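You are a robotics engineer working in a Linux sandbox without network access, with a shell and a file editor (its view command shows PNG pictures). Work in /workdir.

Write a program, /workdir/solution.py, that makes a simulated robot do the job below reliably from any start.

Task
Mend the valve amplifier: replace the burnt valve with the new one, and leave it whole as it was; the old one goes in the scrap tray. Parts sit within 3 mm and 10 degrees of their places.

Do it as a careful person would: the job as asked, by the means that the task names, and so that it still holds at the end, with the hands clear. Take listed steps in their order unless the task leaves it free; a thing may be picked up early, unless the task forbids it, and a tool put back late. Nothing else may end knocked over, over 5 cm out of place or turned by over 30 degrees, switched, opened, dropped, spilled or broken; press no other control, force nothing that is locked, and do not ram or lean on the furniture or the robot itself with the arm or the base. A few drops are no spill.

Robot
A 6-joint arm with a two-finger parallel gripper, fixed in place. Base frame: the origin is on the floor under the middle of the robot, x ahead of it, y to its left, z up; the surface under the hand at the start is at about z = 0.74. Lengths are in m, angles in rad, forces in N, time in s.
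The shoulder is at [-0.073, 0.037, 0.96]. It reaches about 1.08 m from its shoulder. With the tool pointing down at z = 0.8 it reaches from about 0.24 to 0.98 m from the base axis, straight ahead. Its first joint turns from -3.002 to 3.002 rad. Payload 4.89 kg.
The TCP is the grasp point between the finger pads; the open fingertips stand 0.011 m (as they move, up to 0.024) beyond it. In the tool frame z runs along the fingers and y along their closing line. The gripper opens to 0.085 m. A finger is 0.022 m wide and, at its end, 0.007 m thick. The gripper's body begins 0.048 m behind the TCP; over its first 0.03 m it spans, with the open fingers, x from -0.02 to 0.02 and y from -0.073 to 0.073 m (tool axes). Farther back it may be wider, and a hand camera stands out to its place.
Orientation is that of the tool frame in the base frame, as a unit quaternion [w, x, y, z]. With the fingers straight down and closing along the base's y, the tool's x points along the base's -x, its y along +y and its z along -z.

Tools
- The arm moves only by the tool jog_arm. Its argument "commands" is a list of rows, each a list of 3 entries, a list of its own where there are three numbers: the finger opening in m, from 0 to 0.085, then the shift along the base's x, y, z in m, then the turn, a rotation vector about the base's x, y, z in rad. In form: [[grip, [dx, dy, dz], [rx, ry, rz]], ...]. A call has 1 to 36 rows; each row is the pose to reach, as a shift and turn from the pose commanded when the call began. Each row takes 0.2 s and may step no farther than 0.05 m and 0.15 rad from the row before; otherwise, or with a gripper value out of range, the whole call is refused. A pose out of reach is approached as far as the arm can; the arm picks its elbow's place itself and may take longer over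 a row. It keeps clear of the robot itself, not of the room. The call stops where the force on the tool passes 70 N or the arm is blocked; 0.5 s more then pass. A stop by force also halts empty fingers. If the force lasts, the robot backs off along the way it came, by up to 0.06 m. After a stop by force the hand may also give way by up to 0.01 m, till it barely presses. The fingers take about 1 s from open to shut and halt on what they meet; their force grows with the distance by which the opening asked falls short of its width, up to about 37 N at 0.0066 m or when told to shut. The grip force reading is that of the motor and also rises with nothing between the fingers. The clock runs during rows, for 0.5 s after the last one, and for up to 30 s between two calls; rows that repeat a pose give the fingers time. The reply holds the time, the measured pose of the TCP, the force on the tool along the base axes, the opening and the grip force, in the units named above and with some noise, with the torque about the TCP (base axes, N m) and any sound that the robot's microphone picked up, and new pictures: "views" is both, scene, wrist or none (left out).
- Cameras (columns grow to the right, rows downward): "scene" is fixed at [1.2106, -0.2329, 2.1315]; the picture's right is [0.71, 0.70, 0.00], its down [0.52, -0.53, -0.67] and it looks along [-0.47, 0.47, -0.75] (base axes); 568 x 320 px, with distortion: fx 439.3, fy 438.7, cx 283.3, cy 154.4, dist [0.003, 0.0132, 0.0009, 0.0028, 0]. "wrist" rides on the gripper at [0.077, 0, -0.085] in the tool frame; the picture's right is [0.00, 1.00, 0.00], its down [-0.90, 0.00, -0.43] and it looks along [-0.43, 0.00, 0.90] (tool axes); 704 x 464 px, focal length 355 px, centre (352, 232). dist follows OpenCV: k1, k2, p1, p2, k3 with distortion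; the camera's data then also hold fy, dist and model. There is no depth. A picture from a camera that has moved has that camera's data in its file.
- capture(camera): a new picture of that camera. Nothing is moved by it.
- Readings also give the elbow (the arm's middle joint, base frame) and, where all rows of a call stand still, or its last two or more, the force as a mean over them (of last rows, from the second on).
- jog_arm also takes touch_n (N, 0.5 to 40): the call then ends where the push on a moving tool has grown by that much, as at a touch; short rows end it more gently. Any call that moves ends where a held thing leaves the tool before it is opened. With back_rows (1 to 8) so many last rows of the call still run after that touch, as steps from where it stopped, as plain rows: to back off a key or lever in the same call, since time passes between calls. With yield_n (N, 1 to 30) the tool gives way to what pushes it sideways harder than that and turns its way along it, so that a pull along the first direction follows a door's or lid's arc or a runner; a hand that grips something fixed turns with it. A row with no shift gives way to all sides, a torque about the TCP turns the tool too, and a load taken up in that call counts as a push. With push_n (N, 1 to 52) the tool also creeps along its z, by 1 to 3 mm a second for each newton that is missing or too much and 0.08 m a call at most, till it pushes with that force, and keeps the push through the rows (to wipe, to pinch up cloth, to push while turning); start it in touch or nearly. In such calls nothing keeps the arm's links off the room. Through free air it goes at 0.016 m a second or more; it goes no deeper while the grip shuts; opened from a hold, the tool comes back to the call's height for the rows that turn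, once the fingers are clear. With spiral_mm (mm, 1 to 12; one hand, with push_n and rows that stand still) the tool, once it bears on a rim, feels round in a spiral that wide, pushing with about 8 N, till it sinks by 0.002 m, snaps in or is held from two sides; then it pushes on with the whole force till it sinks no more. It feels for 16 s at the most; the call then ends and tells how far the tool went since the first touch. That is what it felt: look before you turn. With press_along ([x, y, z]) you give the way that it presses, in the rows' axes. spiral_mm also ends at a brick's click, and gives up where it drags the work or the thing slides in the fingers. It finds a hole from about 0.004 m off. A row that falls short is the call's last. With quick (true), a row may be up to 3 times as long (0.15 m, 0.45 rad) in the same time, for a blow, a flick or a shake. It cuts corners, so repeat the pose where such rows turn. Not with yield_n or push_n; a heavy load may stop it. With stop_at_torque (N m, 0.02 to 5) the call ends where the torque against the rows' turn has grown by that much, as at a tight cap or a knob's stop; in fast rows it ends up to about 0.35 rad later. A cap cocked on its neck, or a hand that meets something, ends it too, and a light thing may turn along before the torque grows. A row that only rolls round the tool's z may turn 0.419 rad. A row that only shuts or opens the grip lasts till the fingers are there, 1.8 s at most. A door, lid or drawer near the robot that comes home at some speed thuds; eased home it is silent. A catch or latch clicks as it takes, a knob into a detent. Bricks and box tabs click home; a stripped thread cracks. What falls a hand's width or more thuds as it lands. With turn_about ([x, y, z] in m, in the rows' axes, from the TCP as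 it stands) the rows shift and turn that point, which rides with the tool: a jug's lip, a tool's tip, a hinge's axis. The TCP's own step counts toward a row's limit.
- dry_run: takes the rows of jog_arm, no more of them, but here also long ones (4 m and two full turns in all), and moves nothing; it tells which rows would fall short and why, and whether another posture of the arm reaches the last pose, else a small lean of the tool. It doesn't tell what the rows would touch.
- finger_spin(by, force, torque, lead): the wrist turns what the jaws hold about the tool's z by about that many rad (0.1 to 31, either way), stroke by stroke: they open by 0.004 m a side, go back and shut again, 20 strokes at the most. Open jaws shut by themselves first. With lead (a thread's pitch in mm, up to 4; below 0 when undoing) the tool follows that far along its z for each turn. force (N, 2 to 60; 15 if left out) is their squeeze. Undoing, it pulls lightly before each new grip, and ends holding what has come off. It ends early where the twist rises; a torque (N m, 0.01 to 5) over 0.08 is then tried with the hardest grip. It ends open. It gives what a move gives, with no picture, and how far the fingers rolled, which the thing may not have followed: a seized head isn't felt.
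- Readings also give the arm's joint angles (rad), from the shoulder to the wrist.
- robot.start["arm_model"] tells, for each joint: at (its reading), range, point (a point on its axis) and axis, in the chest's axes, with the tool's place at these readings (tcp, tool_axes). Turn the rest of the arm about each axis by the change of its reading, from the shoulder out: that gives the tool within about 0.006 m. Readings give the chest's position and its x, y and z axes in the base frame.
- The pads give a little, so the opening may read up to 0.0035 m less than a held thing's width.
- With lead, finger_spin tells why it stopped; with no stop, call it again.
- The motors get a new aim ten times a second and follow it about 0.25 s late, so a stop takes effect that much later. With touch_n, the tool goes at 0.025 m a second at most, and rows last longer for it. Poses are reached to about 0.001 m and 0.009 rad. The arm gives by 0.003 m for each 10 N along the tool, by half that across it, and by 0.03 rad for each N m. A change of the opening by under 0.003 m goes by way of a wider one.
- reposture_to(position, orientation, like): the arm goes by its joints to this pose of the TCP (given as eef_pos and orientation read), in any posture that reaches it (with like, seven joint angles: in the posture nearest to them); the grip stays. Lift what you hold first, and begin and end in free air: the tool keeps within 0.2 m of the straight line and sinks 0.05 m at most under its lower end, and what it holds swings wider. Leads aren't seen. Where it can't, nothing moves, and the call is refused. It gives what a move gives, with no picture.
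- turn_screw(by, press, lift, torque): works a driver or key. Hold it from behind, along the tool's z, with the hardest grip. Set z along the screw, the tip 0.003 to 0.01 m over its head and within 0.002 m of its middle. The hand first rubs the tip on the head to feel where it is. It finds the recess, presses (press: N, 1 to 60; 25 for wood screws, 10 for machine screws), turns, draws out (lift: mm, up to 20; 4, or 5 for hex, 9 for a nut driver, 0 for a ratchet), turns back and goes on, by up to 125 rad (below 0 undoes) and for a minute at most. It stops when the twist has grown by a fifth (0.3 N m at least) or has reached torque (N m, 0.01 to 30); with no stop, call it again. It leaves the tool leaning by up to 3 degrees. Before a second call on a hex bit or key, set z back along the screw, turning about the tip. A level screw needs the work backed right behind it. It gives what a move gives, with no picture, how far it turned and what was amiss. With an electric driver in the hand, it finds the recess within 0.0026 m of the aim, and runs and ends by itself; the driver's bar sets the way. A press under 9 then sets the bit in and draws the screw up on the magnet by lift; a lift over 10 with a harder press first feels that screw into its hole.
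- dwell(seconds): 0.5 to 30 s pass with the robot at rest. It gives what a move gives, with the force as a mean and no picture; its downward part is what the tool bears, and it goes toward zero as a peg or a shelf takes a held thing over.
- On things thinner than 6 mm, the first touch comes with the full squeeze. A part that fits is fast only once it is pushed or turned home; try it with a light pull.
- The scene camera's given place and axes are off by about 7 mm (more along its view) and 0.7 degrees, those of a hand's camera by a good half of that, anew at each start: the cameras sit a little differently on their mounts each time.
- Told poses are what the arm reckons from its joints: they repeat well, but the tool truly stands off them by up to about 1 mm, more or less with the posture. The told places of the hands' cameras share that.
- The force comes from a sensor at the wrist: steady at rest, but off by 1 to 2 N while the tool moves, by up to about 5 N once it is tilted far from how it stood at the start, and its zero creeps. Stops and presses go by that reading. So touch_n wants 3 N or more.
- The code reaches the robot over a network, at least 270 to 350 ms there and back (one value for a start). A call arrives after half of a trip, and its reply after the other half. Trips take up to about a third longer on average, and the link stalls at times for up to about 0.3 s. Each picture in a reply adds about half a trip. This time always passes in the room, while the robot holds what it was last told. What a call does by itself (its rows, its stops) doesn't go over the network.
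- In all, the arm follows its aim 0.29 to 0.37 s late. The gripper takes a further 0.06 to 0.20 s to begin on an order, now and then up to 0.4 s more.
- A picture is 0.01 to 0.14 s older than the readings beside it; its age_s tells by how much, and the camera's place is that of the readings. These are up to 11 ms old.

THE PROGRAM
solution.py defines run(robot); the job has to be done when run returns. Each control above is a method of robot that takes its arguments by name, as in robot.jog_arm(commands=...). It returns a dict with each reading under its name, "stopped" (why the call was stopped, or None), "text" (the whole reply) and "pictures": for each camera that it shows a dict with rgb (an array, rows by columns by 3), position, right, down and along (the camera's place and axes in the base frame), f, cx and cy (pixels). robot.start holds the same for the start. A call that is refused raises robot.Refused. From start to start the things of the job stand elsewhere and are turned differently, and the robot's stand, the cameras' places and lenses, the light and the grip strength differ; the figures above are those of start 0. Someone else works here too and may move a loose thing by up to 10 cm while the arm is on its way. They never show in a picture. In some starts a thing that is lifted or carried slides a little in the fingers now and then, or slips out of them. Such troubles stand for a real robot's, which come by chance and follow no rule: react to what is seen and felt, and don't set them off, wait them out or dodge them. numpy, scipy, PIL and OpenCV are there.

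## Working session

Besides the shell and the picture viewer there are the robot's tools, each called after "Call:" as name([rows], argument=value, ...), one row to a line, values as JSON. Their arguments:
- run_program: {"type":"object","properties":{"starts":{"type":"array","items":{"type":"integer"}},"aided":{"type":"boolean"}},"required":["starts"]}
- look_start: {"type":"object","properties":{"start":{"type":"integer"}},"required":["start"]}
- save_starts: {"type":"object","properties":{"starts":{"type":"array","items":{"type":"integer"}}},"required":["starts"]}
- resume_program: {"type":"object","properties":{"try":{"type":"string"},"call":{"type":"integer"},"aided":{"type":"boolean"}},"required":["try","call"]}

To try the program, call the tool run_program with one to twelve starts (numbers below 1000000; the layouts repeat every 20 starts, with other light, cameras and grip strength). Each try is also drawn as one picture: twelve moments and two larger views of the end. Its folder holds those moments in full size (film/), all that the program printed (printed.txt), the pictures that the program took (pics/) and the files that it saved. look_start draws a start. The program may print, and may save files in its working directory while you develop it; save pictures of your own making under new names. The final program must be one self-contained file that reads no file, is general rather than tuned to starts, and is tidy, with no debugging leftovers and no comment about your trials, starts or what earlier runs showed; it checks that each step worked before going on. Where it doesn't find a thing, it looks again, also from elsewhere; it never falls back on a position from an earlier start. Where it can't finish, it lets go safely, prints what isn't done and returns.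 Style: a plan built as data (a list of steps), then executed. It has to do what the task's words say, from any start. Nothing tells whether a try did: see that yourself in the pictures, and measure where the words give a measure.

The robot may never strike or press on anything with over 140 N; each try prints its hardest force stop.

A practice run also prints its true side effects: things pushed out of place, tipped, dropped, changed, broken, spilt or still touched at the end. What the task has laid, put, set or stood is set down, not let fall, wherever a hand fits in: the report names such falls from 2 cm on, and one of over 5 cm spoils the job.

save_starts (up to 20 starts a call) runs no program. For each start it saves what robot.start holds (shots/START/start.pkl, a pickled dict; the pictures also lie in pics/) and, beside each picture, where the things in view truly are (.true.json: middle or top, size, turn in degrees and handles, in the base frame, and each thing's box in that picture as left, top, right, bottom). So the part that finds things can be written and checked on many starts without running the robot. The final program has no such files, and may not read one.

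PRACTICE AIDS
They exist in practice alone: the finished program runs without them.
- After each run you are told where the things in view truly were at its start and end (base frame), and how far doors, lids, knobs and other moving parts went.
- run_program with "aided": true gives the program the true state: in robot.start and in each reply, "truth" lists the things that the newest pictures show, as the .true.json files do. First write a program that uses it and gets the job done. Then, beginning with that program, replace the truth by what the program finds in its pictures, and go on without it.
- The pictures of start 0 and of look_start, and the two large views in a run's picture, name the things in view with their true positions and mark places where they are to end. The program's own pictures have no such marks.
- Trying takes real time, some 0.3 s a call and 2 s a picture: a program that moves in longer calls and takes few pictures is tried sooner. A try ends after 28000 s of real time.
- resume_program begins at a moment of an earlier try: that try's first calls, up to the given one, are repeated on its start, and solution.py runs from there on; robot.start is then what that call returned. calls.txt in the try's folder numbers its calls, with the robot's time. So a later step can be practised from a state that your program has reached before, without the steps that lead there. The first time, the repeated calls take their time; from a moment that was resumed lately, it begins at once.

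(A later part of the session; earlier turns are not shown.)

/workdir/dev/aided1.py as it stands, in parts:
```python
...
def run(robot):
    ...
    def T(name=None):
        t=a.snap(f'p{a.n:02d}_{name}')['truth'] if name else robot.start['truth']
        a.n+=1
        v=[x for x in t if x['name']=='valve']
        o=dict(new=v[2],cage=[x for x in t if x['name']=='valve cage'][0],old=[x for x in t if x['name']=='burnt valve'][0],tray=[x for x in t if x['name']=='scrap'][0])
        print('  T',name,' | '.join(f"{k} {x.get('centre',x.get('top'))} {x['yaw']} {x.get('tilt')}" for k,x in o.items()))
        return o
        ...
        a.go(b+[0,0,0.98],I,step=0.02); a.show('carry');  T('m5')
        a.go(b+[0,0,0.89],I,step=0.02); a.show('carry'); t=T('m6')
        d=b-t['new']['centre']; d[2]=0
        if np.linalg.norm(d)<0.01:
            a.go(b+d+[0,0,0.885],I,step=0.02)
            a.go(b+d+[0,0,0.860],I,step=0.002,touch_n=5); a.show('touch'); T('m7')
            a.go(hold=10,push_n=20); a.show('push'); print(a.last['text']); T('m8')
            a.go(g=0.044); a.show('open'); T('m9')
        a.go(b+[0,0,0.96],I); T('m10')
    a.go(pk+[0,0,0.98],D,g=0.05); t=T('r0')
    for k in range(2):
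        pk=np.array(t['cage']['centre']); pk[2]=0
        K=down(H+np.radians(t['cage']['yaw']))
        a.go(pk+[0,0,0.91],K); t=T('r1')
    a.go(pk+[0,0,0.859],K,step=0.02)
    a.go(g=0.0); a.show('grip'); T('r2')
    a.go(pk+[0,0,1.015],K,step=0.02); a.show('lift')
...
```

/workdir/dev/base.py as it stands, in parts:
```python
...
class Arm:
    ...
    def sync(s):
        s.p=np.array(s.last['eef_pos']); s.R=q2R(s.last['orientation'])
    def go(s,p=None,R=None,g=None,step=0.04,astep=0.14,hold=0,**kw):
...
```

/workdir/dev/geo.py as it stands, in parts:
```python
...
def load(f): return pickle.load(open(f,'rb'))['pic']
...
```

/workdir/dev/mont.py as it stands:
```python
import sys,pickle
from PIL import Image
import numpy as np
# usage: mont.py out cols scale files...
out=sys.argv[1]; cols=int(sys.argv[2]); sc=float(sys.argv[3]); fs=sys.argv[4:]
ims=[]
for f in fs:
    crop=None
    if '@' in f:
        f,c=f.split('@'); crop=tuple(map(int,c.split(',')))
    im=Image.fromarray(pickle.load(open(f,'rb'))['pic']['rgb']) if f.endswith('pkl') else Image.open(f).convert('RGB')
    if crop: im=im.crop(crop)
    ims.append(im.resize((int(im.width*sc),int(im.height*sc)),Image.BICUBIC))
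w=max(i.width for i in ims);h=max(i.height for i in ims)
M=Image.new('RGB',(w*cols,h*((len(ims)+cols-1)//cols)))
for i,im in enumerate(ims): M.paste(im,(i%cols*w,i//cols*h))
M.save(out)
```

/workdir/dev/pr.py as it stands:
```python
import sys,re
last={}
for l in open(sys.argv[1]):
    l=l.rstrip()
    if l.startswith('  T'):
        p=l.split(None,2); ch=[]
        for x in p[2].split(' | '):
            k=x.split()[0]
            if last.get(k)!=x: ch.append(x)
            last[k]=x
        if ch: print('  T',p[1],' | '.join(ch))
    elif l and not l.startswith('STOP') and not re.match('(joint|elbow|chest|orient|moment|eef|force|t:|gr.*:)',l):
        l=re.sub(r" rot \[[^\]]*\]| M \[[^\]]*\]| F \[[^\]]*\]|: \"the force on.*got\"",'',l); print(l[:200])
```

View /tmp/a.png

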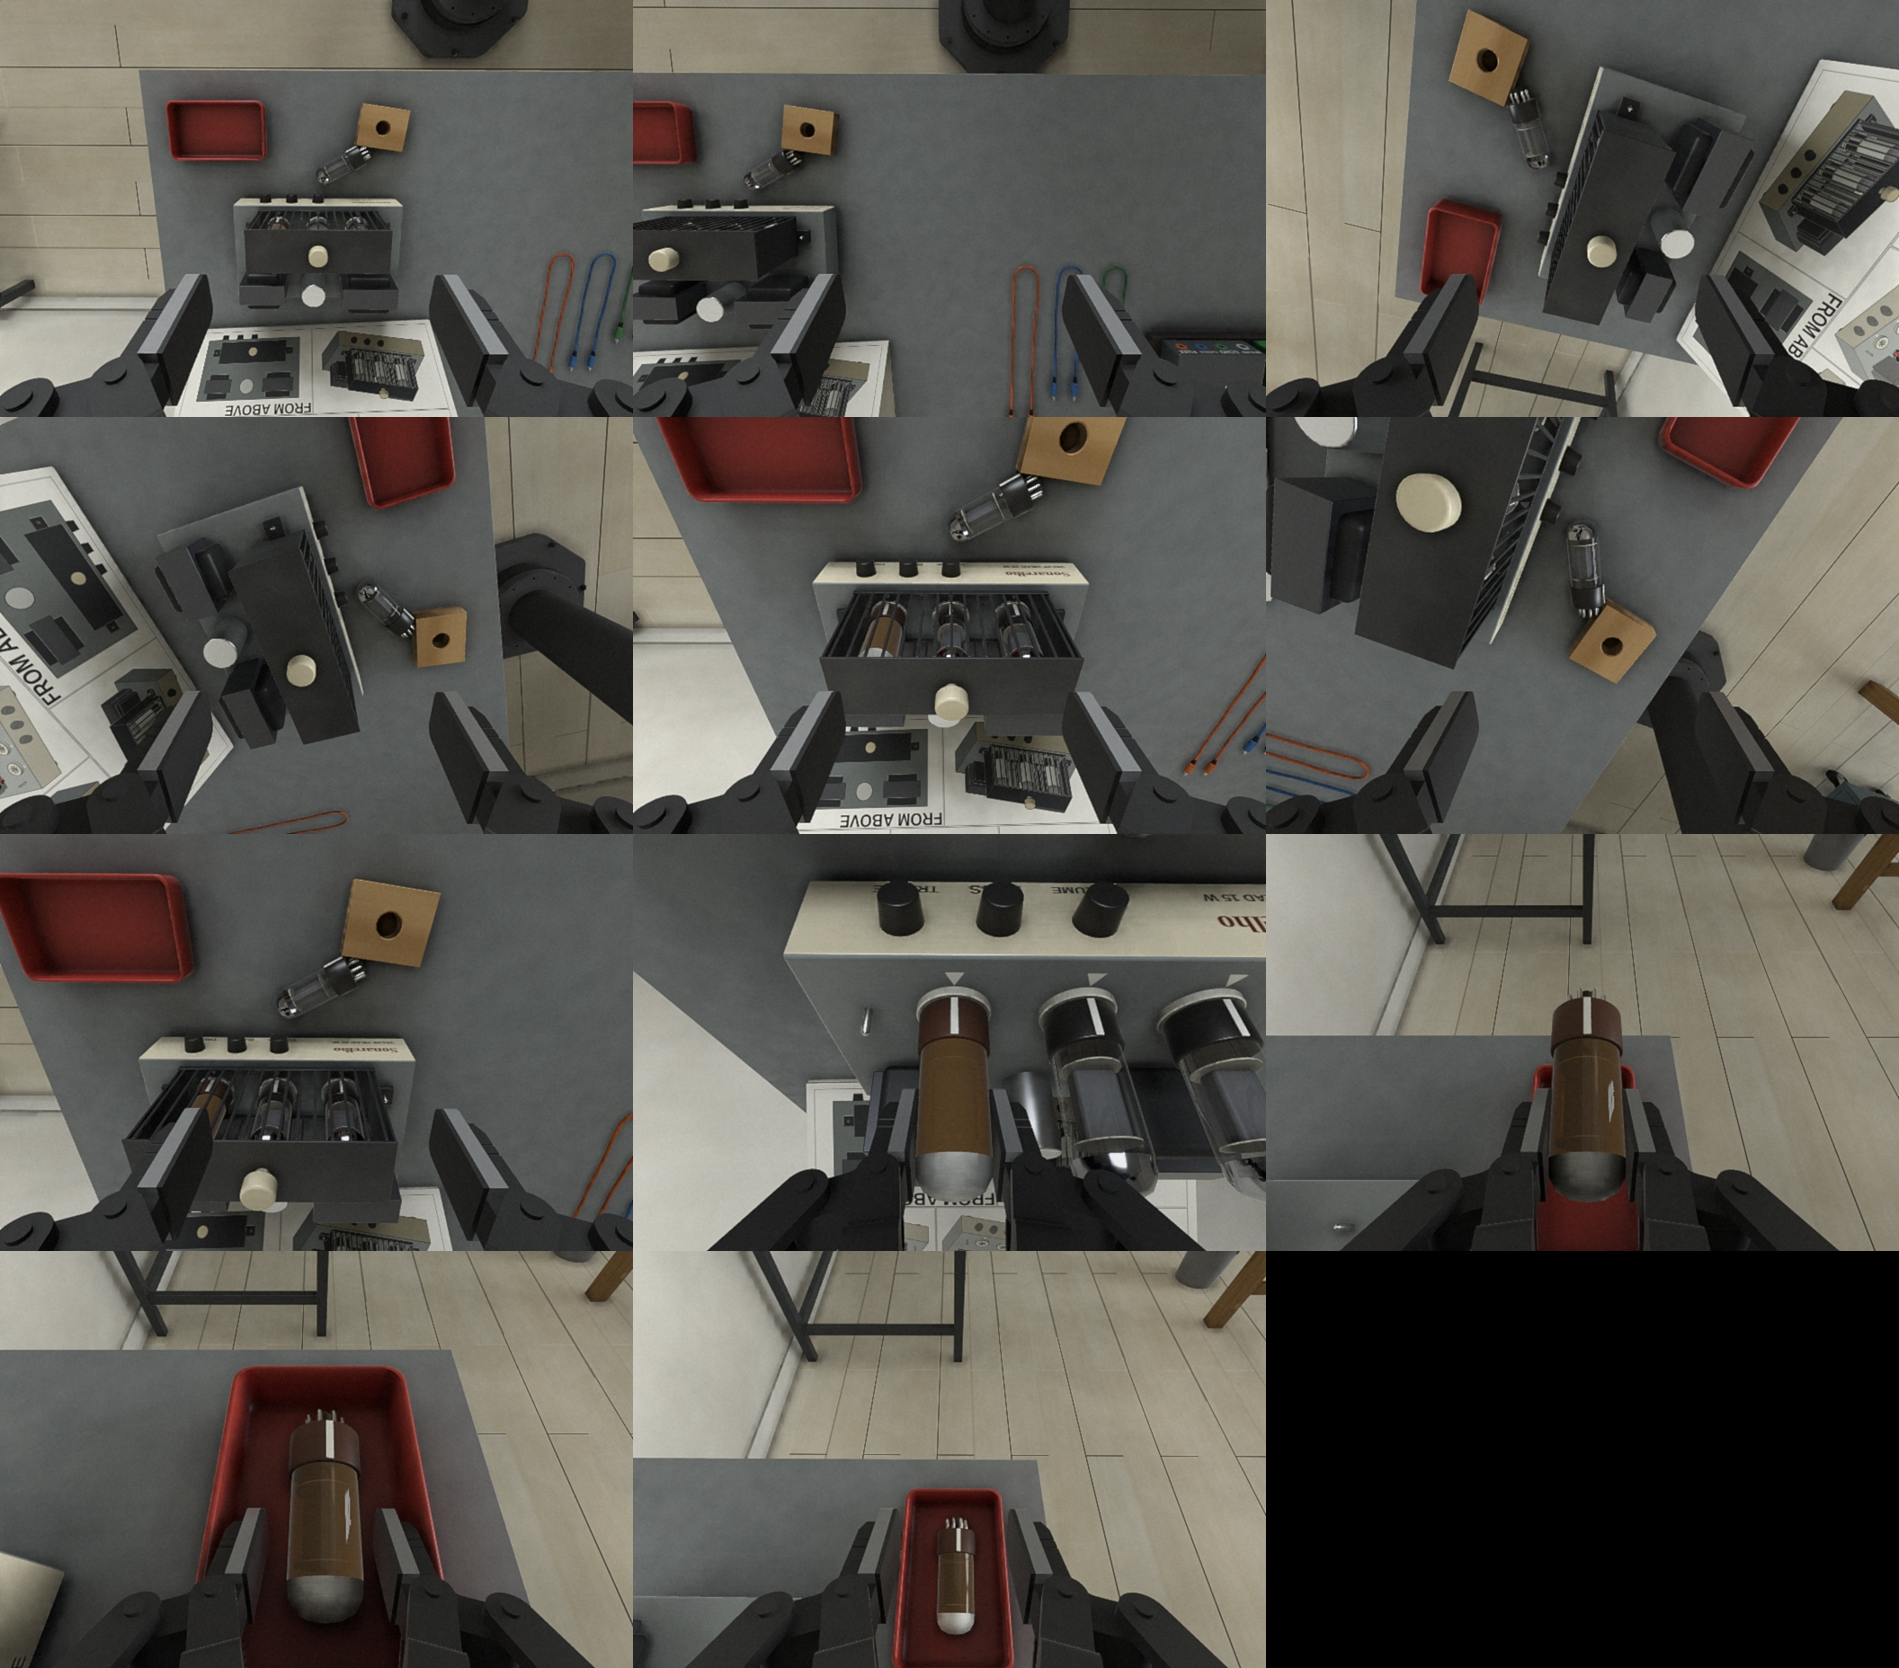

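```bash
cd /workdir; python3 - <<'E'
s=open('dev/aided1.py').read()
s=s.replace("a.go(b+[0,0,0.96],I); T('m10')","a.go(b+[0,0,0.96],I); a.sync(); T('m10')")
open('dev/aided1.py','w').write(s)
E
cat > dev/pad.py <<'E'
_run=run
def run(robot):
    try: _run(robot)
    finally: print(' '*3000)
E
cat dev/base.py dev/aided1.py dev/pad.py > solution.py
```

```text
(no output)
```

Call:
run_program(starts=[1,5,6,8,9,10,11,13,15,16,17,19], aided=true)

```text
start 1: the program ran to its end; ended at 130 s after 76 calls; force stops 0; side effects: none; picture: runs/007_start1/film.png
truly, at the start (base frame, m): valve middle [0.372, 0.47, 0.832], turned 0.0 degrees; valve middle [0.43, 0.47, 0.832], turned 0.0 degrees; valve middle [0.379, 0.292, 0.755], turned 49.0 degrees; valve cage middle [0.43, 0.47, 0.854], turned 0.0 degrees; burnt valve middle [0.488, 0.47, 0.832], turned 0.0 degrees; scrap top [0.58, 0.33, 0.744], turned 0.0 degrees; valve stand middle [0.292, 0.349, 0.752], turned 32.0 degrees; orange power lead middle [0.01, 0.652, 0.742]; amplifier chassis middle [0.43, 0.504, 0.799], turned 0.0 degrees
truly, at the end (base frame, m): valve middle [0.372, 0.47, 0.832], turned 0.0 degrees; valve middle [0.43, 0.47, 0.832], turned 0.0 degrees; valve middle [0.379, 0.292, 0.755], turned 49.0 degrees; valve cage middle [0.43, 0.47, 0.854], turned 0.0 degrees; burnt valve middle [0.577, 0.331, 0.76], turned 90.0 degrees; scrap top [0.58, 0.33, 0.744], turned 0.0 degrees; amplifier chassis middle [0.43, 0.504, 0.799], turned 0.0 degrees; valve stand middle [0.292, 0.349, 0.752], turned 32.0 degrees; scrap tray middle [0.58, 0.33, 0.756], turned 0.0 degrees; leaflet middle [0.436, 0.763, 0.873], turned 17.0 degrees

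start 5: the program ran to its end; ended at 157 s after 103 calls; force stops 0; side effects: none; picture: runs/007_start5/film.png
truly, at the start (base frame, m): valve middle [0.572, 0.57, 0.832], turned 0.0 degrees; valve middle [0.63, 0.57, 0.832], turned 0.0 degrees; valve middle [0.556, 0.433, 0.786], turned -32.0 degrees; valve cage middle [0.63, 0.57, 0.854], turned 0.0 degrees; burnt valve middle [0.688, 0.57, 0.832], turned 0.0 degrees; scrap top [0.645, 0.426, 0.744], turned 95.0 degrees; valve stand middle [0.46, 0.44, 0.752], turned 0.0 degrees; orange power lead middle [0.21, 0.752, 0.742]; blue power lead middle [0.14, 0.722, 0.742]; green power plug middle [0.087, 0.78, 0.745], turned 0.0 degrees; blue power plug middle [0.157, 0.84, 0.745], turned 0.0 degrees
truly, at the end (base frame, m): valve middle [0.572, 0.57, 0.832], turned 0.0 degrees; valve middle [0.63, 0.57, 0.832], turned 0.0 degrees; valve middle [0.688, 0.57, 0.832], turned 0.0 degrees; valve cage middle [0.63, 0.57, 0.854], turned 0.0 degrees; burnt valve middle [0.636, 0.424, 0.759], turned -174.0 degrees; scrap top [0.646, 0.426, 0.744], turned 96.0 degrees; amplifier chassis middle [0.63, 0.603, 0.799], turned 0.0 degrees; scrap tray middle [0.646, 0.426, 0.756], turned 96.0 degrees; valve stand middle [0.46, 0.44, 0.752], turned 0.0 degrees; leaflet middle [0.602, 0.859, 0.873], turned 4.0 degrees

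start 6: the program ran to its end; ended at 165 s after 103 calls; force stops 0; side effects: none; picture: runs/007_start6/film.png
truly, at the start (base frame, m): valve middle [0.422, 0.52, 0.832], turned 0.0 degrees; valve middle [0.48, 0.52, 0.832], turned 0.0 degrees; valve middle [0.228, 0.379, 0.786], turned -123.0 degrees; valve cage middle [0.48, 0.52, 0.854], turned 0.0 degrees; burnt valve middle [0.538, 0.52, 0.832], turned 0.0 degrees; scrap top [0.63, 0.38, 0.744], turned 0.0 degrees; valve stand middle [0.31, 0.39, 0.752], turned 0.0 degrees; blue power lead middle [-0.01, 0.672, 0.742]; orange power lead middle [0.06, 0.702, 0.742]
truly, at the end (base frame, m): valve middle [0.422, 0.52, 0.832], turned 0.0 degrees; valve middle [0.48, 0.52, 0.832], turned 0.0 degrees; valve middle [0.538, 0.52, 0.832], turned 0.0 degrees; valve cage middle [0.48, 0.52, 0.854], turned 0.0 degrees; burnt valve middle [0.627, 0.38, 0.76], turned 90.0 degrees; scrap top [0.63, 0.38, 0.744], turned 0.0 degrees; amplifier chassis middle [0.48, 0.553, 0.799], turned 0.0 degrees; scrap tray middle [0.63, 0.38, 0.756], turned 0.0 degrees; leaflet middle [0.394, 0.789, 0.873], turned -3.0 degrees; valve stand middle [0.31, 0.39, 0.752], turned 0.0 degrees

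start 8: the program ran to its end; ended at 162 s after 95 calls; force stops 0; side effects: none; picture: runs/007_start8/film.png
truly, at the start (base frame, m): valve middle [0.472, 0.57, 0.832], turned 0.0 degrees; valve middle [0.53, 0.57, 0.832], turned 0.0 degrees; valve middle [0.279, 0.527, 0.786], turned -175.0 degrees; valve cage middle [0.53, 0.57, 0.854], turned 0.0 degrees; burnt valve middle [0.588, 0.57, 0.832], turned 0.0 degrees; scrap top [0.68, 0.43, 0.744], turned 0.0 degrees
truly, at the end (base frame, m): valve middle [0.472, 0.57, 0.832], turned 0.0 degrees; valve middle [0.53, 0.57, 0.832], turned 0.0 degrees; valve middle [0.588, 0.57, 0.832], turned 0.0 degrees; valve cage middle [0.081, 0.513, 0.798], turned 3.0 degrees; burnt valve middle [0.68, 0.43, 0.76], turned 90.0 degrees; scrap top [0.68, 0.43, 0.744], turned 0.0 degrees; amplifier chassis middle [0.53, 0.603, 0.799], turned 0.0 degrees; scrap tray middle [0.68, 0.43, 0.756], turned 0.0 degrees; valve stand middle [0.36, 0.44, 0.752], turned 0.0 degrees; leaflet middle [0.529, 0.857, 0.873], turned 13.0 degrees

start 9: the program ran to its end; ended at 126 s after 76 calls; force stops 0; side effects: none; picture: runs/007_start9/film.png
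truly, at the start (base frame, m): valve middle [0.522, 0.62, 0.832], turned 0.0 degrees; valve middle [0.58, 0.62, 0.832], turned 0.0 degrees; valve middle [0.488, 0.473, 0.786], turned 143.0 degrees; valve cage middle [0.58, 0.62, 0.854], turned 0.0 degrees; burnt valve middle [0.638, 0.62, 0.832], turned 0.0 degrees; scrap top [0.73, 0.48, 0.744], turned 0.0 degrees; valve stand middle [0.41, 0.49, 0.752], turned 0.0 degrees
truly, at the end (base frame, m): valve middle [0.522, 0.62, 0.832], turned 0.0 degrees; valve middle [0.58, 0.62, 0.832], turned 0.0 degrees; valve middle [0.531, 0.508, 0.756], turned 127.0 degrees; valve cage middle [0.58, 0.62, 0.854], turned 0.0 degrees; burnt valve middle [0.73, 0.489, 0.759], turned 91.0 degrees; scrap top [0.73, 0.48, 0.744], turned 0.0 degrees; amplifier chassis middle [0.58, 0.653, 0.799], turned 0.0 degrees; leaflet middle [0.546, 0.873, 0.873], turned -4.0 degrees; scrap tray middle [0.73, 0.48, 0.756], turned 0.0 degrees; valve stand middle [0.41, 0.49, 0.752], turned 0.0 degrees

start 10: the program ran to its end; ended at 171 s after 103 calls; force stops 0; side effects: none; picture: runs/007_start10/film.png
truly, at the start (base frame, m): valve middle [0.472, 0.57, 0.832], turned 0.0 degrees; valve middle [0.53, 0.57, 0.832], turned 0.0 degrees; valve middle [0.248, 0.532, 0.786], turned -142.0 degrees; valve cage middle [0.53, 0.57, 0.854], turned 0.0 degrees; burnt valve middle [0.588, 0.57, 0.832], turned 0.0 degrees; scrap top [0.549, 0.444, 0.744], turned 8.0 degrees; valve stand middle [0.36, 0.44, 0.752], turned 0.0 degrees
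truly, at the end (base frame, m): valve middle [0.472, 0.57, 0.832], turned 0.0 degrees; valve middle [0.53, 0.57, 0.832], turned 0.0 degrees; valve middle [0.588, 0.57, 0.832], turned 8.0 degrees; valve cage middle [0.53, 0.57, 0.854], turned 0.0 degrees; burnt valve middle [0.547, 0.446, 0.76], turned 98.0 degrees; scrap top [0.549, 0.444, 0.744], turned 8.0 degrees; amplifier chassis middle [0.53, 0.603, 0.799], turned 0.0 degrees; scrap tray middle [0.549, 0.444, 0.756], turned 8.0 degrees; leaflet middle [0.47, 0.845, 0.873], turned -3.0 degrees; valve stand middle [0.36, 0.44, 0.752], turned 0.0 degrees

start 11: the program ran to its end; ended at 172 s after 103 calls; force stops 0; side effects: none; picture: runs/007_start11/film.png
truly, at the start (base frame, m): valve middle [0.372, 0.57, 0.832], turned 0.0 degrees; valve middle [0.43, 0.57, 0.832], turned 0.0 degrees; valve middle [0.143, 0.405, 0.786], turned -156.0 degrees; valve cage middle [0.43, 0.57, 0.854], turned 0.0 degrees; burnt valve middle [0.488, 0.57, 0.832], turned 0.0 degrees; scrap top [0.48, 0.452, 0.744], turned -174.0 degrees; scrap tray middle [0.48, 0.452, 0.756], turned -174.0 degrees
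truly, at the end (base frame, m): valve middle [0.372, 0.57, 0.832], turned 0.0 degrees; valve middle [0.43, 0.57, 0.832], turned 0.0 degrees; valve middle [0.488, 0.57, 0.832], turned -1.0 degrees; valve cage middle [0.43, 0.57, 0.854], turned 0.0 degrees; burnt valve middle [0.477, 0.452, 0.76], turned 96.0 degrees; scrap top [0.48, 0.452, 0.744], turned -174.0 degrees; amplifier chassis middle [0.43, 0.603, 0.799], turned 0.0 degrees; scrap tray middle [0.48, 0.452, 0.756], turned -174.0 degrees; valve stand middle [0.26, 0.44, 0.752], turned 0.0 degrees; leaflet middle [0.336, 0.844, 0.873], turned -6.0 degrees

start 13: the program ran to its end; ended at 159 s after 95 calls; force stops 0; side effects: none; picture: runs/007_start13/film.png
truly, at the start (base frame, m): valve middle [0.472, 0.52, 0.832], turned 0.0 degrees; valve middle [0.53, 0.52, 0.832], turned 0.0 degrees; valve middle [0.293, 0.477, 0.786], turned 75.0 degrees; valve cage middle [0.53, 0.52, 0.854], turned 0.0 degrees; burnt valve middle [0.588, 0.52, 0.832], turned 0.0 degrees; scrap top [0.503, 0.377, 0.744], turned -132.0 degrees; orange power lead middle [0.11, 0.702, 0.742]; blue power lead middle [0.04, 0.672, 0.742]; valve stand middle [0.36, 0.39, 0.752], turned 0.0 degrees
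truly, at the end (base frame, m): valve middle [0.472, 0.52, 0.832], turned 0.0 degrees; valve middle [0.53, 0.52, 0.832], turned 0.0 degrees; valve middle [0.588, 0.52, 0.832], turned 0.0 degrees; valve cage middle [0.115, 0.384, 0.768], turned -9.0 degrees; burnt valve middle [0.497, 0.382, 0.759], turned 139.0 degrees; scrap top [0.503, 0.377, 0.744], turned -133.0 degrees; blue power lead middle [0.04, 0.672, 0.742]; orange power lead middle [0.11, 0.702, 0.742]; valve stand middle [0.36, 0.39, 0.752], turned 0.0 degrees; green power plug middle [-0.013, 0.73, 0.745], turned 0.0 degrees; blue power plug middle [0.057, 0.79, 0.745], turned 0.0 degrees

start 15: the program ran to its end; ended at 125 s after 76 calls; force stops 0; side effects: none; picture: runs/007_start15/film.png
truly, at the start (base frame, m): valve middle [0.472, 0.52, 0.832], turned 0.0 degrees; valve middle [0.53, 0.52, 0.832], turned 0.0 degrees; valve middle [0.373, 0.591, 0.756], turned 154.0 degrees; valve cage middle [0.53, 0.52, 0.854], turned 0.0 degrees; burnt valve middle [0.588, 0.52, 0.832], turned 0.0 degrees; scrap top [0.68, 0.38, 0.744], turned 0.0 degrees; amplifier chassis middle [0.53, 0.553, 0.799], turned 0.0 degrees; valve stand middle [0.312, 0.507, 0.752], turned -25.0 degrees; leaflet middle [0.477, 0.767, 0.873], turned -3.0 degrees; scrap tray middle [0.68, 0.38, 0.756], turned 0.0 degrees
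truly, at the end (base frame, m): valve middle [0.472, 0.52, 0.832], turned 0.0 degrees; valve middle [0.53, 0.52, 0.832], turned 0.0 degrees; valve middle [0.373, 0.591, 0.756], turned 154.0 degrees; valve cage middle [0.53, 0.52, 0.854], turned 0.0 degrees; burnt valve middle [0.68, 0.38, 0.759], turned 90.0 degrees; scrap top [0.68, 0.38, 0.744], turned 0.0 degrees; amplifier chassis middle [0.53, 0.553, 0.799], turned 0.0 degrees; leaflet middle [0.477, 0.767, 0.873], turned -3.0 degrees; scrap tray middle [0.68, 0.38, 0.756], turned 0.0 degrees; valve stand middle [0.312, 0.507, 0.752], turned -25.0 degrees

start 16: the program ran to its end; ended at 177 s after 103 calls; force stops 2, the hardest at 88 N; side effects: va valve2 on the floor; picture: runs/007_start16/film.png
truly, at the start (base frame, m): valve middle [0.522, 0.67, 0.832], turned 0.0 degrees; valve middle [0.58, 0.67, 0.832], turned 0.0 degrees; valve middle [0.283, 0.6, 0.786], turned -38.0 degrees; valve cage middle [0.58, 0.67, 0.854], turned 0.0 degrees; burnt valve middle [0.638, 0.67, 0.832], turned 0.0 degrees; scrap top [0.59, 0.523, 0.744], turned -96.0 degrees; blue power lead middle [0.09, 0.822, 0.742]; orange power lead middle [0.16, 0.852, 0.742]; green power plug middle [0.037, 0.88, 0.745], turned 0.0 degrees; valve stand middle [0.41, 0.54, 0.752], turned 0.0 degrees; blue power plug middle [0.073, 0.94, 0.745], turned 0.0 degrees; blue power plug middle [0.107, 0.94, 0.745], turned 0.0 degrees
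truly, at the end (base frame, m): valve middle [0.525, 0.667, 0.832], turned 1.0 degrees; valve middle [0.583, 0.668, 0.832], turned 1.0 degrees; valve cage middle [0.586, 0.67, 0.861], turned 0.0 degrees; burnt valve middle [0.641, 0.67, 0.832], turned 1.0 degrees; scrap top [0.586, 0.521, 0.744], turned -94.0 degrees; amplifier chassis middle [0.582, 0.702, 0.799], turned 1.0 degrees; scrap tray middle [0.586, 0.521, 0.756], turned -94.0 degrees; leaflet middle [0.573, 0.924, 0.873], turned 5.0 degrees; valve stand middle [0.41, 0.54, 0.752], turned 0.0 degrees

start 17: the program ran to its end; ended at 156 s after 96 calls; force stops 4, the hardest at 88 N; side effects: none; picture: runs/007_start17/film.png
truly, at the start (base frame, m): valve middle [0.522, 0.52, 0.832], turned 0.0 degrees; valve middle [0.58, 0.52, 0.832], turned 0.0 degrees; valve middle [0.309, 0.466, 0.786], turned -139.0 degrees; valve cage middle [0.58, 0.52, 0.854], turned 0.0 degrees; burnt valve middle [0.638, 0.52, 0.832], turned 0.0 degrees; scrap top [0.73, 0.38, 0.744], turned 0.0 degrees
truly, at the end (base frame, m): valve middle [0.526, 0.516, 0.832], turned 2.0 degrees; valve middle [0.584, 0.518, 0.832], turned 2.0 degrees; valve middle [0.632, 0.507, 0.908], turned 5.0 degrees; valve cage middle [0.584, 0.518, 0.854], turned 2.0 degrees; burnt valve middle [0.642, 0.519, 0.832], turned 2.0 degrees; scrap top [0.728, 0.376, 0.744], turned -3.0 degrees; amplifier chassis middle [0.583, 0.551, 0.799], turned 2.0 degrees; scrap tray middle [0.728, 0.376, 0.756], turned -3.0 degrees; valve stand middle [0.41, 0.39, 0.752], turned 0.0 degrees; leaflet middle [0.612, 0.804, 0.873], turned 8.0 degrees

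start 19: the program ran to its end; ended at 144 s after 95 calls; force stops 0; side effects: none; picture: runs/007_start19/film.png
truly, at the start (base frame, m): valve middle [0.522, 0.62, 0.832], turned 0.0 degrees; valve middle [0.58, 0.62, 0.832], turned 0.0 degrees; valve middle [0.499, 0.51, 0.786], turned 124.0 degrees; valve cage middle [0.58, 0.62, 0.854], turned 0.0 degrees; burnt valve middle [0.638, 0.62, 0.832], turned 0.0 degrees; scrap top [0.73, 0.48, 0.744], turned 0.0 degrees; valve stand middle [0.41, 0.49, 0.752], turned 0.0 degrees
truly, at the end (base frame, m): valve middle [0.522, 0.62, 0.832], turned 0.0 degrees; valve middle [0.58, 0.62, 0.832], turned 0.0 degrees; valve middle [0.638, 0.62, 0.832], turned 0.0 degrees; valve cage middle [0.131, 0.469, 0.768], turned -2.0 degrees; burnt valve middle [0.73, 0.49, 0.76], turned 90.0 degrees; scrap top [0.73, 0.48, 0.744], turned 0.0 degrees; blue power lead middle [0.09, 0.772, 0.742]; orange power lead middle [0.16, 0.802, 0.742]; valve stand middle [0.41, 0.49, 0.752], turned 0.0 degrees; green power plug middle [0.036, 0.83, 0.745], turned 0.0 degrees
```

```bash
cd /workdir; for s in 8 9 10 13 16 17 19; do echo "== $s"; python3 dev/pr.py runs/007_start$s/printed.txt | grep -E "  T |heard|left|blocked" | sed -E 's/ err \[[^]]*\]//' | cut -c1-150 | grep -vE "T (None|t1|t2|k4)" | head -$([ $s = 16 -o $s = 17 ] && echo 8 || echo 40); done; grep -h "^grip" runs/007_start*/printed.txt | sed -E 's/.* w ([0-9.]+) ([0-9.]+).*/\2/' | tr '\n' ' '
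```

```text
== 8
lift t 46.1 p [0.53, 0.5696, 1.0151] w 0.0216 34.6 {'mean force': [0.09, 0.16, -2.89], 'heard': 'pop'}
  T k3 cage [0.53, 0.57, 0.952] 0.0 0
  T k5 cage [0.08, 0.508, 0.798] 2.0 0
pull t 74.7 p [0.5878, 0.5632, 0.8797] w 0.0288 34.7 {'heard': 'pop'}
  T b3 old [0.588, 0.569, 0.902] 0.0 0
  T t0 old [0.681, 0.429, 0.89] 89.0 86
  T m3 new [0.279, 0.527, 0.786] -175.0 1
  T m4 new [0.279, 0.527, 0.947] -175.0 1
  T m5 new [0.588, 0.568, 0.946] 0.0 1
  T m6 new [0.588, 0.568, 0.857] 0.0 1
touch t 132.6 p [0.5879, 0.5713, 0.8647] w 0.0288 35.2 {'heard': 'snap', 'stopped in row 13'}
  T m7 new [0.588, 0.57, 0.832] 0.0 0
lift t 156.5 p [0.0805, 0.5082, 0.9799] w 0.0 25.0 {'stopped in row 8': 'the held thing left the tool; the commanded pose is now the measured one'}
  T r3 cage [0.081, 0.513, 0.798] 3.0 0
== 9
lift t 44.1 p [0.5798, 0.6205, 1.0151] w 0.0217 43.9 {'mean force': [-0.26, -0.03, -2.92], 'heard': 'pop'}
  T k3 cage [0.579, 0.62, 0.953] 0.0 0
  T k5 cage [0.129, 0.559, 0.798] 0.0 0
pull t 72.2 p [0.6382, 0.6132, 0.8799] w 0.0289 43.6 {'heard': 'pop'}
  T b3 old [0.637, 0.62, 0.901] 0.0 0
  T t0 old [0.73, 0.48, 0.893] 90.0 90
  T t3 old [0.73, 0.489, 0.759] 91.0 92
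  T r3 cage [0.579, 0.621, 0.953] 0.0 0
  T r4 cage [0.58, 0.62, 0.883] 0.0 0
down t 121.5 p [0.581, 0.619, 0.9161] w 0.0217 43.8 {'heard': 'snap', 'stopped in row 18'}
  T r5 cage [0.58, 0.62, 0.854] 0.0 0
== 10
lift t 45.2 p [0.5299, 0.57, 1.0148] w 0.0215 35.9 {'mean force': [-0.04, -0.22, -3.21], 'heard': 'pop'}
  T k3 cage [0.53, 0.57, 0.952] 0.0 0
  T k5 cage [0.08, 0.513, 0.798] -5.0 0
pull t 73.5 p [0.5875, 0.563, 0.8796] w 0.0287 36.0 {'heard': 'pop'}
  T b3 old [0.588, 0.57, 0.902] 0.0 0
  T t0 old [0.549, 0.444, 0.893] 98.0 90
  T m4 new [0.248, 0.532, 0.947] -134.0 0
  T m5 new [0.588, 0.57, 0.947] 8.0 0
  T m6 new [0.588, 0.57, 0.857] 8.0 0
touch t 129.6 p [0.5879, 0.5698, 0.8651] w 0.0284 35.8 {'heard': 'snap', 'stopped in row 13'}
  T m7 new [0.588, 0.57, 0.832] 8.0 0
  T r3 cage [0.53, 0.571, 0.953] 0.0 0
  T r4 cage [0.53, 0.57, 0.882] 0.0 0
down t 165.2 p [0.5298, 0.5696, 0.9165] w 0.0215 36.0 {'heard': 'snap', 'stopped in row 17'}
  T r5 cage [0.53, 0.57, 0.854] 0.0 0
== 13
lift t 45.7 p [0.5301, 0.52, 1.0152] w 0.022 41.8 {'mean force': [0.26, 0.35, -2.86], 'heard': 'pop'}
  T k3 cage [0.53, 0.52, 0.95] 0.0 0
  T k5 cage [0.08, 0.461, 0.798] -3.0 0
pull t 74.1 p [0.588, 0.5131, 0.8805] w 0.0288 42.3 {'heard': 'pop'}
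  T b3 old [0.588, 0.52, 0.902] 0.0 0
  T t0 old [0.503, 0.377, 0.895] 138.0 90
  T t3 old [0.497, 0.382, 0.759] 139.0 92
  T m3 new [0.294, 0.477, 0.786] 75.0 1
  T m4 new [0.294, 0.477, 0.947] 75.0 1
  T m5 new [0.587, 0.52, 0.947] 0.0 1
  T m6 new [0.587, 0.52, 0.857] 0.0 1
touch t 133.5 p [0.5882, 0.5204, 0.8654] w 0.0288 42.0 {'heard': 'snap', 'stopped in row 13'}
  T m7 new [0.588, 0.52, 0.832] 0.0 0
lift t 157.6 p [0.0801, 0.4604, 1.0154] w 0.0076 0.8 {'heard': 'thud'}
carry t 158.6 p [0.0803, 0.4603, 1.0159] w 0.0 33.6 {'stopped in row 1': 'the held thing left the tool; the commanded pose is now the measured one'}
  T r3 cage [0.115, 0.384, 0.768] -9.0 90
== 16
pull t 78.4 p [0.6367, 0.6632, 0.9189] w 0.0 22.5 {'stops so far': '2, the hardest at 88 N', 'stopped in row 4': 'the held thing left the tool; the co
  T m4 new [0.283, 0.6, 0.947] -38.0 0
  T m5 new [0.637, 0.668, 0.947] -3.0 8
  T m6 new [0.638, 0.664, 0.907] 0.0 92
  T m7 new [0.639, 0.665, 0.907] 0.0 92
  T m9 new [0.639, 0.666, 0.907] 0.0 92
  T r1 new [0.641, 0.666, 0.908] 2.0 92 | cage [0.583, 0.668, 0.854] 1.0 0 | old [0.641, 0.67, 0.832] 1.0 0
  T r2 new [0.65, 0.666, 0.907] 2.0 92
== 17
lift t 43.3 p [0.5794, 0.5202, 0.9825] w 0.0 20.7 {'heard': 'pop', 'stopped in row 9': 'the held thing left the tool; the commanded pose is now the me
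at old t 67.4 p [0.6396, 0.5135, 0.9159] w 0.0447 0.2 {'heard': 'snap', 'stops so far': '1, the hardest at 88 N', 'stopped in row 6': 'the force on th
  T m3 new [0.31, 0.466, 0.786] -139.0 0
  T m4 new [0.309, 0.465, 0.947] -139.0 0
  T m5 new [0.639, 0.517, 0.945] -10.0 11
  T m6 new [0.64, 0.509, 0.907] 1.0 92
  T m10 new [0.639, 0.508, 0.952] 1.0 92
  T r0 new [0.62, 0.506, 0.907] 1.0 92
== 19
lift t 43.7 p [0.5803, 0.6204, 1.0149] w 0.0216 22.8 {'mean force': [-0.03, 0.08, -3.28], 'heard': 'pop'}
  T k3 cage [0.581, 0.621, 0.953] 0.0 0
  T k5 cage [0.131, 0.56, 0.798] 0.0 0
pull t 70.3 p [0.6386, 0.6136, 0.8799] w 0.0289 22.5 {'heard': 'pop'}
  T b3 old [0.638, 0.62, 0.902] 0.0 0
  T t0 old [0.731, 0.48, 0.893] 90.0 90
  T t3 old [0.73, 0.49, 0.76] 90.0 92
  T m4 new [0.499, 0.51, 0.946] 124.0 0
  T m5 new [0.639, 0.62, 0.946] 0.0 0
  T m6 new [0.639, 0.62, 0.856] 0.0 0
touch t 119.7 p [0.6375, 0.6202, 0.8649] w 0.0289 22.6 {'heard': 'snap', 'stopped in row 13'}
  T m7 new [0.638, 0.62, 0.832] 0.0 0
lift t 142.2 p [0.1303, 0.5597, 1.015] w 0.0 16.7 {'heard': 'thud'}
carry t 143.2 p [0.1312, 0.5596, 1.0152] w 0.0 16.5 {'stopped in row 1': 'the held thing left the tool; the commanded pose is now the measured one'}
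  T r3 cage [0.131, 0.469, 0.768] -2.0 90
28.9 28.7 28.6 35.9 35.6 36.2 gripper_width: 0.0284 35.4 23.0 22.7 22.6 gripper_width: 0.0289 23.0 41.7 41.4 41.1 gripper_width: 0.0288 42.1 23.7 23.3 23.6 0.1 17.8 27.6 gripper_width: 0.0281 14.2 25.5 16.2 25.7 5.7 22.8 22.9 23.0 gripper_width: 0.0289 23.0 27.1 26.8 26.5 gripper_width: 0.0288 26.6 31.0 33.7 33.5 gripper_width: 0.0289 34.1 34.5 35.0 35.1 gripper_width: 0.0288 35.0 44.2 43.9 43.1 
```

```bash
cd /workdir; python3 dev/pr.py runs/007_start9/printed.txt | grep -E "new|carry" | cut -c1-170; python3 dev/pr.py runs/007_start16/printed.txt | head -4 | cut -c1-200;  python3 dev/mont.py /tmp/a.png 3 0.9 runs/007_start15/*_n0.pkl runs/007_start15/*_n1.pkl runs/007_start15/*_s0.pkl runs/007_start1/*_s0.pkl  runs/007_start1/*_n1.pkl runs/007_start13/*_s1.pkl; ls runs/007_start9/film
```

```text
  T None new [0.488, 0.473, 0.786] 143.0 0 | cage [0.58, 0.62, 0.854] 0.0 0 | old [0.638, 0.62, 0.832] 0.0 0 | tray [0.73, 0.48, 0.744] 0.0 None
carry t 78.5 p [0.7017, 0.4797, 0.9704] err [-0.396 -0.3    0.4  ] w 0.0289 43.9 {}
carry t 81.3 p [0.7018, 0.4792, 0.9001] err [-0.296 -0.8    0.1  ] w 0.0289 43.8 {}
carry t 85.4 p [0.7025, 0.4794, 0.7764] err [ 0.404  -0.6     0.1243] w 0.0289 44.2 {}
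  T t1 new [0.531, 0.508, 0.756] 127.0 92 | old [0.731, 0.48, 0.769] 90.0 90
carry t 113.7 p [0.58, 0.6201, 1.0149] err [ 0.   0.1 -0.1] w 0.0217 44.3 {}
  T None new [0.283, 0.6, 0.786] -38.0 0 | cage [0.58, 0.67, 0.854] 0.0 0 | old [0.638, 0.67, 0.832] 0.0 0 | tray [0.59, 0.523, 0.744] -96.0 None
lift t 45.1 p [0.5822, 0.6695, 1.0139] err [ 2.2 -0.5 -1.1] w 0.0 22.3 {'mean force': [0.47, -0.49, 0.14], 'stops so far': '1, the hardest at 70 N'}
over t 48.6 p [0.3123, 0.6698, 1.0133] err [ 2.3 -0.2 -1.7] w 0.0 22.4 {'stops so far': '1, the hardest at 70 N'}
over t 50.9 p [0.132, 0.6096, 0.9792] err [ 2.  -0.4 -0.8] w 0.0 22.1 {'stops so far': '1, the hardest at 70 N'}
00_0s.png
01_15s.png
02_23s.png
03_38s.png
04_50s.png
05_63s.png
06_69s.png
07_81s.png
08_95s.png
09_106s.png
10_114s.png
11_126s.png
```

View /tmp/a.png

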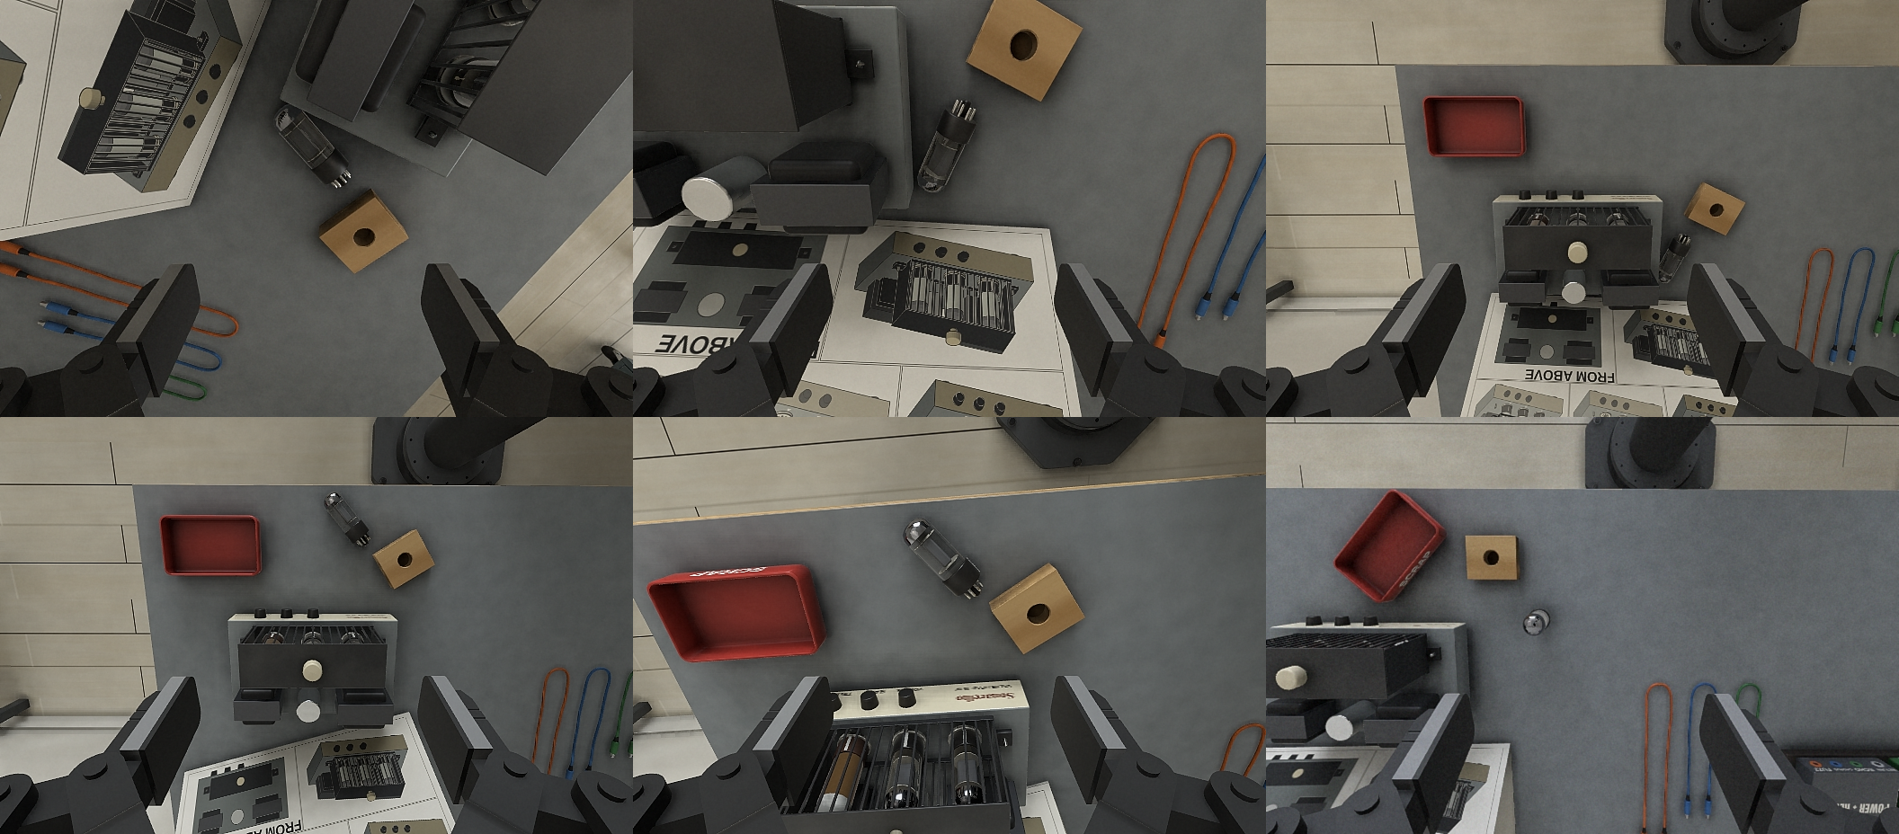

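```bash
cd /workdir; cat > dev/ba.py <<'E'
import numpy as np,pickle,glob,cv2,sys
from scipy.spatial.transform import Rotation as Rot
from scipy.optimize import least_squares
from scipy.ndimage import map_coordinates
np.set_printoptions(precision=4,suppress=True,linewidth=160)
names='a b zt kr pf pz pl pb pz0 cx cy cz cr'.split()
d0=np.array([.088,.028,.890,.011,-.034,.795,.125,-.032,.742,.009,.08,.858,.016])
def seg(p,q,n):
    p=np.array(p);q=np.array(q);t=(np.arange(n)+.5)/n; return p+t[:,None]*(q-p),np.tile((q-p)/np.linalg.norm(q-p),(n,1))
def circ(c,r,a): 
    return np.array(c)+r*np.c_[np.cos(a),np.sin(a),0*a],np.c_[-np.sin(a),np.cos(a),0*a]
def model(d,eye):
    a,b,zt,kr,pf,pz,pl,pb,pz0,cx,cy,cz,cr=d
    E=[]
    C=[(-a,-b,zt),(a,-b,zt),(a,b,zt),(-a,b,zt)]
    for i in range(4):
        out=[(0,-1),(1,0),(0,1),(-1,0)][i]
        if np.dot(eye[:2],out)<[.025,.085][i%2]: E.append(seg(C[i],C[(i+1)%4],[30,14][i%2])+(i,))
    h=np.arctan2(-eye[1],-eye[0]); E.append(circ((0,0,.9115),kr,h+np.linspace(-1.5,1.5,16))+(4,))
    if eye[1]<-.06:
        E.append(seg((-pl,pb,pz),(pl,pb,pz),40)+(5,)); E.append(seg((-pl,pf,pz0),(-.02,pf,pz0),20)+(6,))
        E.append(seg((-pl,pf,pz0),(-pl,pf,pz),8)+(7,)); E.append(seg((pl,pf,pz0),(pl,pf,pz),8)+(8,))
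    return np.vstack([e[0] for e in E]),np.vstack([e[1] for e in E]),np.concatenate([[e[2]]*len(e[0]) for e in E])
def proj(p,c,P):
    R=np.c_[p['right'],p['down'],p['along']]; o=p['position']+R@c[:3]; R=R@Rot.from_rotvec(c[3:]).as_matrix()
    q=(P-o)@R; return q[:,:2]/q[:,2:]*p['f']+[p['cx']-.5,p['cy']-.5]
runs=sorted(glob.glob('runs/00[67]_*'))[:10]
V=[]
for k,r in enumerate(runs):
    for f in sorted(glob.glob(r+'/p0[0-9]*.pkl')):
        D=pickle.load(open(f,'rb')); p=D['pic']
        c=np.array([x for x in D['truth'] if x['name']=='valve cage'][0]['centre'])*[1,1,0]
        V.append(dict(k=k,p=p,c=c,g=cv2.GaussianBlur(p['rgb'].astype(np.float32).mean(2),(0,0),.7),eye=p['position']-c,f=f))
x=np.r_[d0,np.zeros(6*len(runs))];nd=len(d0)
for L in (14,8,4,3,2,2):
    for v in V:
        cam=x[nd+6*v['k']:][:6]; P,T,I=model(x[:nd],v['eye']); uv=proj(v['p'],cam,P+v['c']); t=proj(v['p'],cam,P+v['c']+T*1e-4)-uv
        n=np.c_[t[:,1],-t[:,0]]; n/=np.linalg.norm(n,axis=1)[:,None]
        s=np.arange(-L-1,L+1.01,.25); S=uv[:,None]+n[:,None]*s[None,:,None]
        pr=map_coordinates(v['g'],[S[...,1],S[...,0]],order=1,mode='nearest'); g=np.abs(pr[:,8:]-pr[:,:-8]); j=g.argmax(1)
        v['tg']=uv+n*s[4:-4][j][:,None]; v['n']=n; v['I']=I
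        v['ok']=(g.max(1)>6)&(uv[:,0]>5)&(uv[:,0]<699)&(uv[:,1]>5)&((uv[:,1]<285)|((abs(uv[:,0]-352)<60)&(uv[:,1]<455)))&(j>0)&(j<g.shape[1]-1)
    def res(x): return np.concatenate([((proj(v['p'],x[nd+6*v['k']:][:6],model(x[:nd],v['eye'])[0]+v['c'])-v['tg'])*v['n']).sum(1)[v['ok']] for v in V])
    kk=np.concatenate([[v['k']]*v['ok'].sum() for v in V])
    r=res(x); J=np.zeros((len(r),len(x)))
    for i in range(nd):
        y=x.copy();y[i]+=1e-5;J[:,i]=(res(y)-r)/1e-5
    for i in range(6):
        y=x.copy();y[nd+i::6]+=1e-5;J[np.arange(len(r)),nd+6*kk.astype(int)+i]=(res(y)-r)/1e-5
    dx=0*x
    for it in range(8):
        w=1/(1+((r+J@dx)/(L/4))**2); dx=-np.linalg.solve(J.T@(J*w[:,None])+np.eye(len(x))*1e5,J.T@(w*r))
    x+=dx; print(L,np.median(abs(res(x))))
print({n:round(float(v),4) for n,v in zip(names,x)}); print(x[nd:].reshape(-1,6)*1000)
r=res(x); II=np.concatenate([v['I'][v['ok']] for v in V])
for i in range(9): print(i,(II==i).sum(),np.median(r[II==i]).round(2),np.median(abs(r[II==i])).round(2))
pickle.dump({r:x[nd+6*k:][:6] for k,r in enumerate(runs)},open('dev/cal0.pkl','wb'))
E
time python3 dev/ba.py; python3 - <<'E'
import pickle,numpy as np
np.set_printoptions(precision=4,suppress=True,linewidth=160)
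for s in (0,1,2,3,24):
    d=pickle.load(open(f'shots/{s}/start.pkl','rb')); p=d['pictures']['wrist']; R=np.array(d['chest axes']).T@np.array(d['arm_model']['tool_axes']).T
    print(R.T@(p['position']-d['eef_pos']),R.T@p['along'],R.T@p['right'])
E
```

```text
14 0.8448584387477573
8 0.6220581223689238
4 0.4808836449889182
3 0.45972582640245707
2 0.3645527824410303
2 0.2991164844642119
{'a': 0.0879, 'b': 0.0274, 'zt': 0.8927, 'kr': 0.0109, 'pf': -0.0358, 'pz': 0.8054, 'pl': 0.1241, 'pb': -0.0394, 'pz0': 0.7496, 'cx': 0.009, 'cy': 0.08, 'cz': 0.858, 'cr': 0.016}
[[-0.8228  2.4776 -8.2931 -0.4712 -4.8572 -4.5792]
 [-1.0261 -5.5278 -7.0447 -4.3651  0.105  -3.941 ]
 [ 0.0299  1.5594  1.5324 -2.1684  2.818  -2.9844]
 [-0.8801 -2.9411 -5.5335  2.0045 -3.7421 -2.7502]
 [ 3.7568  4.0337 -4.1679 12.2592  1.484  -0.4644]
 [-2.415   0.4832  2.6561 -0.6638  4.8519  2.0107]
 [ 5.9967 -0.8748 -9.4406 -1.109   4.9484 -1.8826]
 [-2.2099 -3.0454  0.1276 -0.6581  2.0961 -2.2047]
 [ 2.8743  0.9788 -1.5739  1.8019  4.7903  0.2399]
 [-1.3229  1.6831 -7.7735  1.1119 -4.3533 -4.0996]]
0 2 0.07 0.07
1 396 0.02 0.27
2 1115 -0.0 0.56
3 477 -0.03 0.26
4 821 0.01 0.49
5 1350 -0.02 0.44
6 1052 0.02 0.25
7 386 -0.01 0.25
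8 329 0.01 0.24
[ 0.0769 -0.001  -0.0848] [-0.4312  0.0003  0.9023] [ 0.0002  1.     -0.0003]
[ 0.0766 -0.0012 -0.0848] [-0.4306 -0.0008  0.9024] [0.0002 1.     0.001 ]
[ 0.0776  0.0008 -0.0848] [-0.431  -0.0008  0.9023] [0.0007 1.     0.0012]
[ 0.0776 -0.     -0.0851] [-0.4302 -0.0007  0.9028] [-0.0014  1.      0.0002]
[ 0.0781  0.0006 -0.0848] [-0.4306  0.0012  0.9026] [-0.0003  1.     -0.0015]
real	0m3.135s
user	0m3.587s
sys	0m0.290s
```

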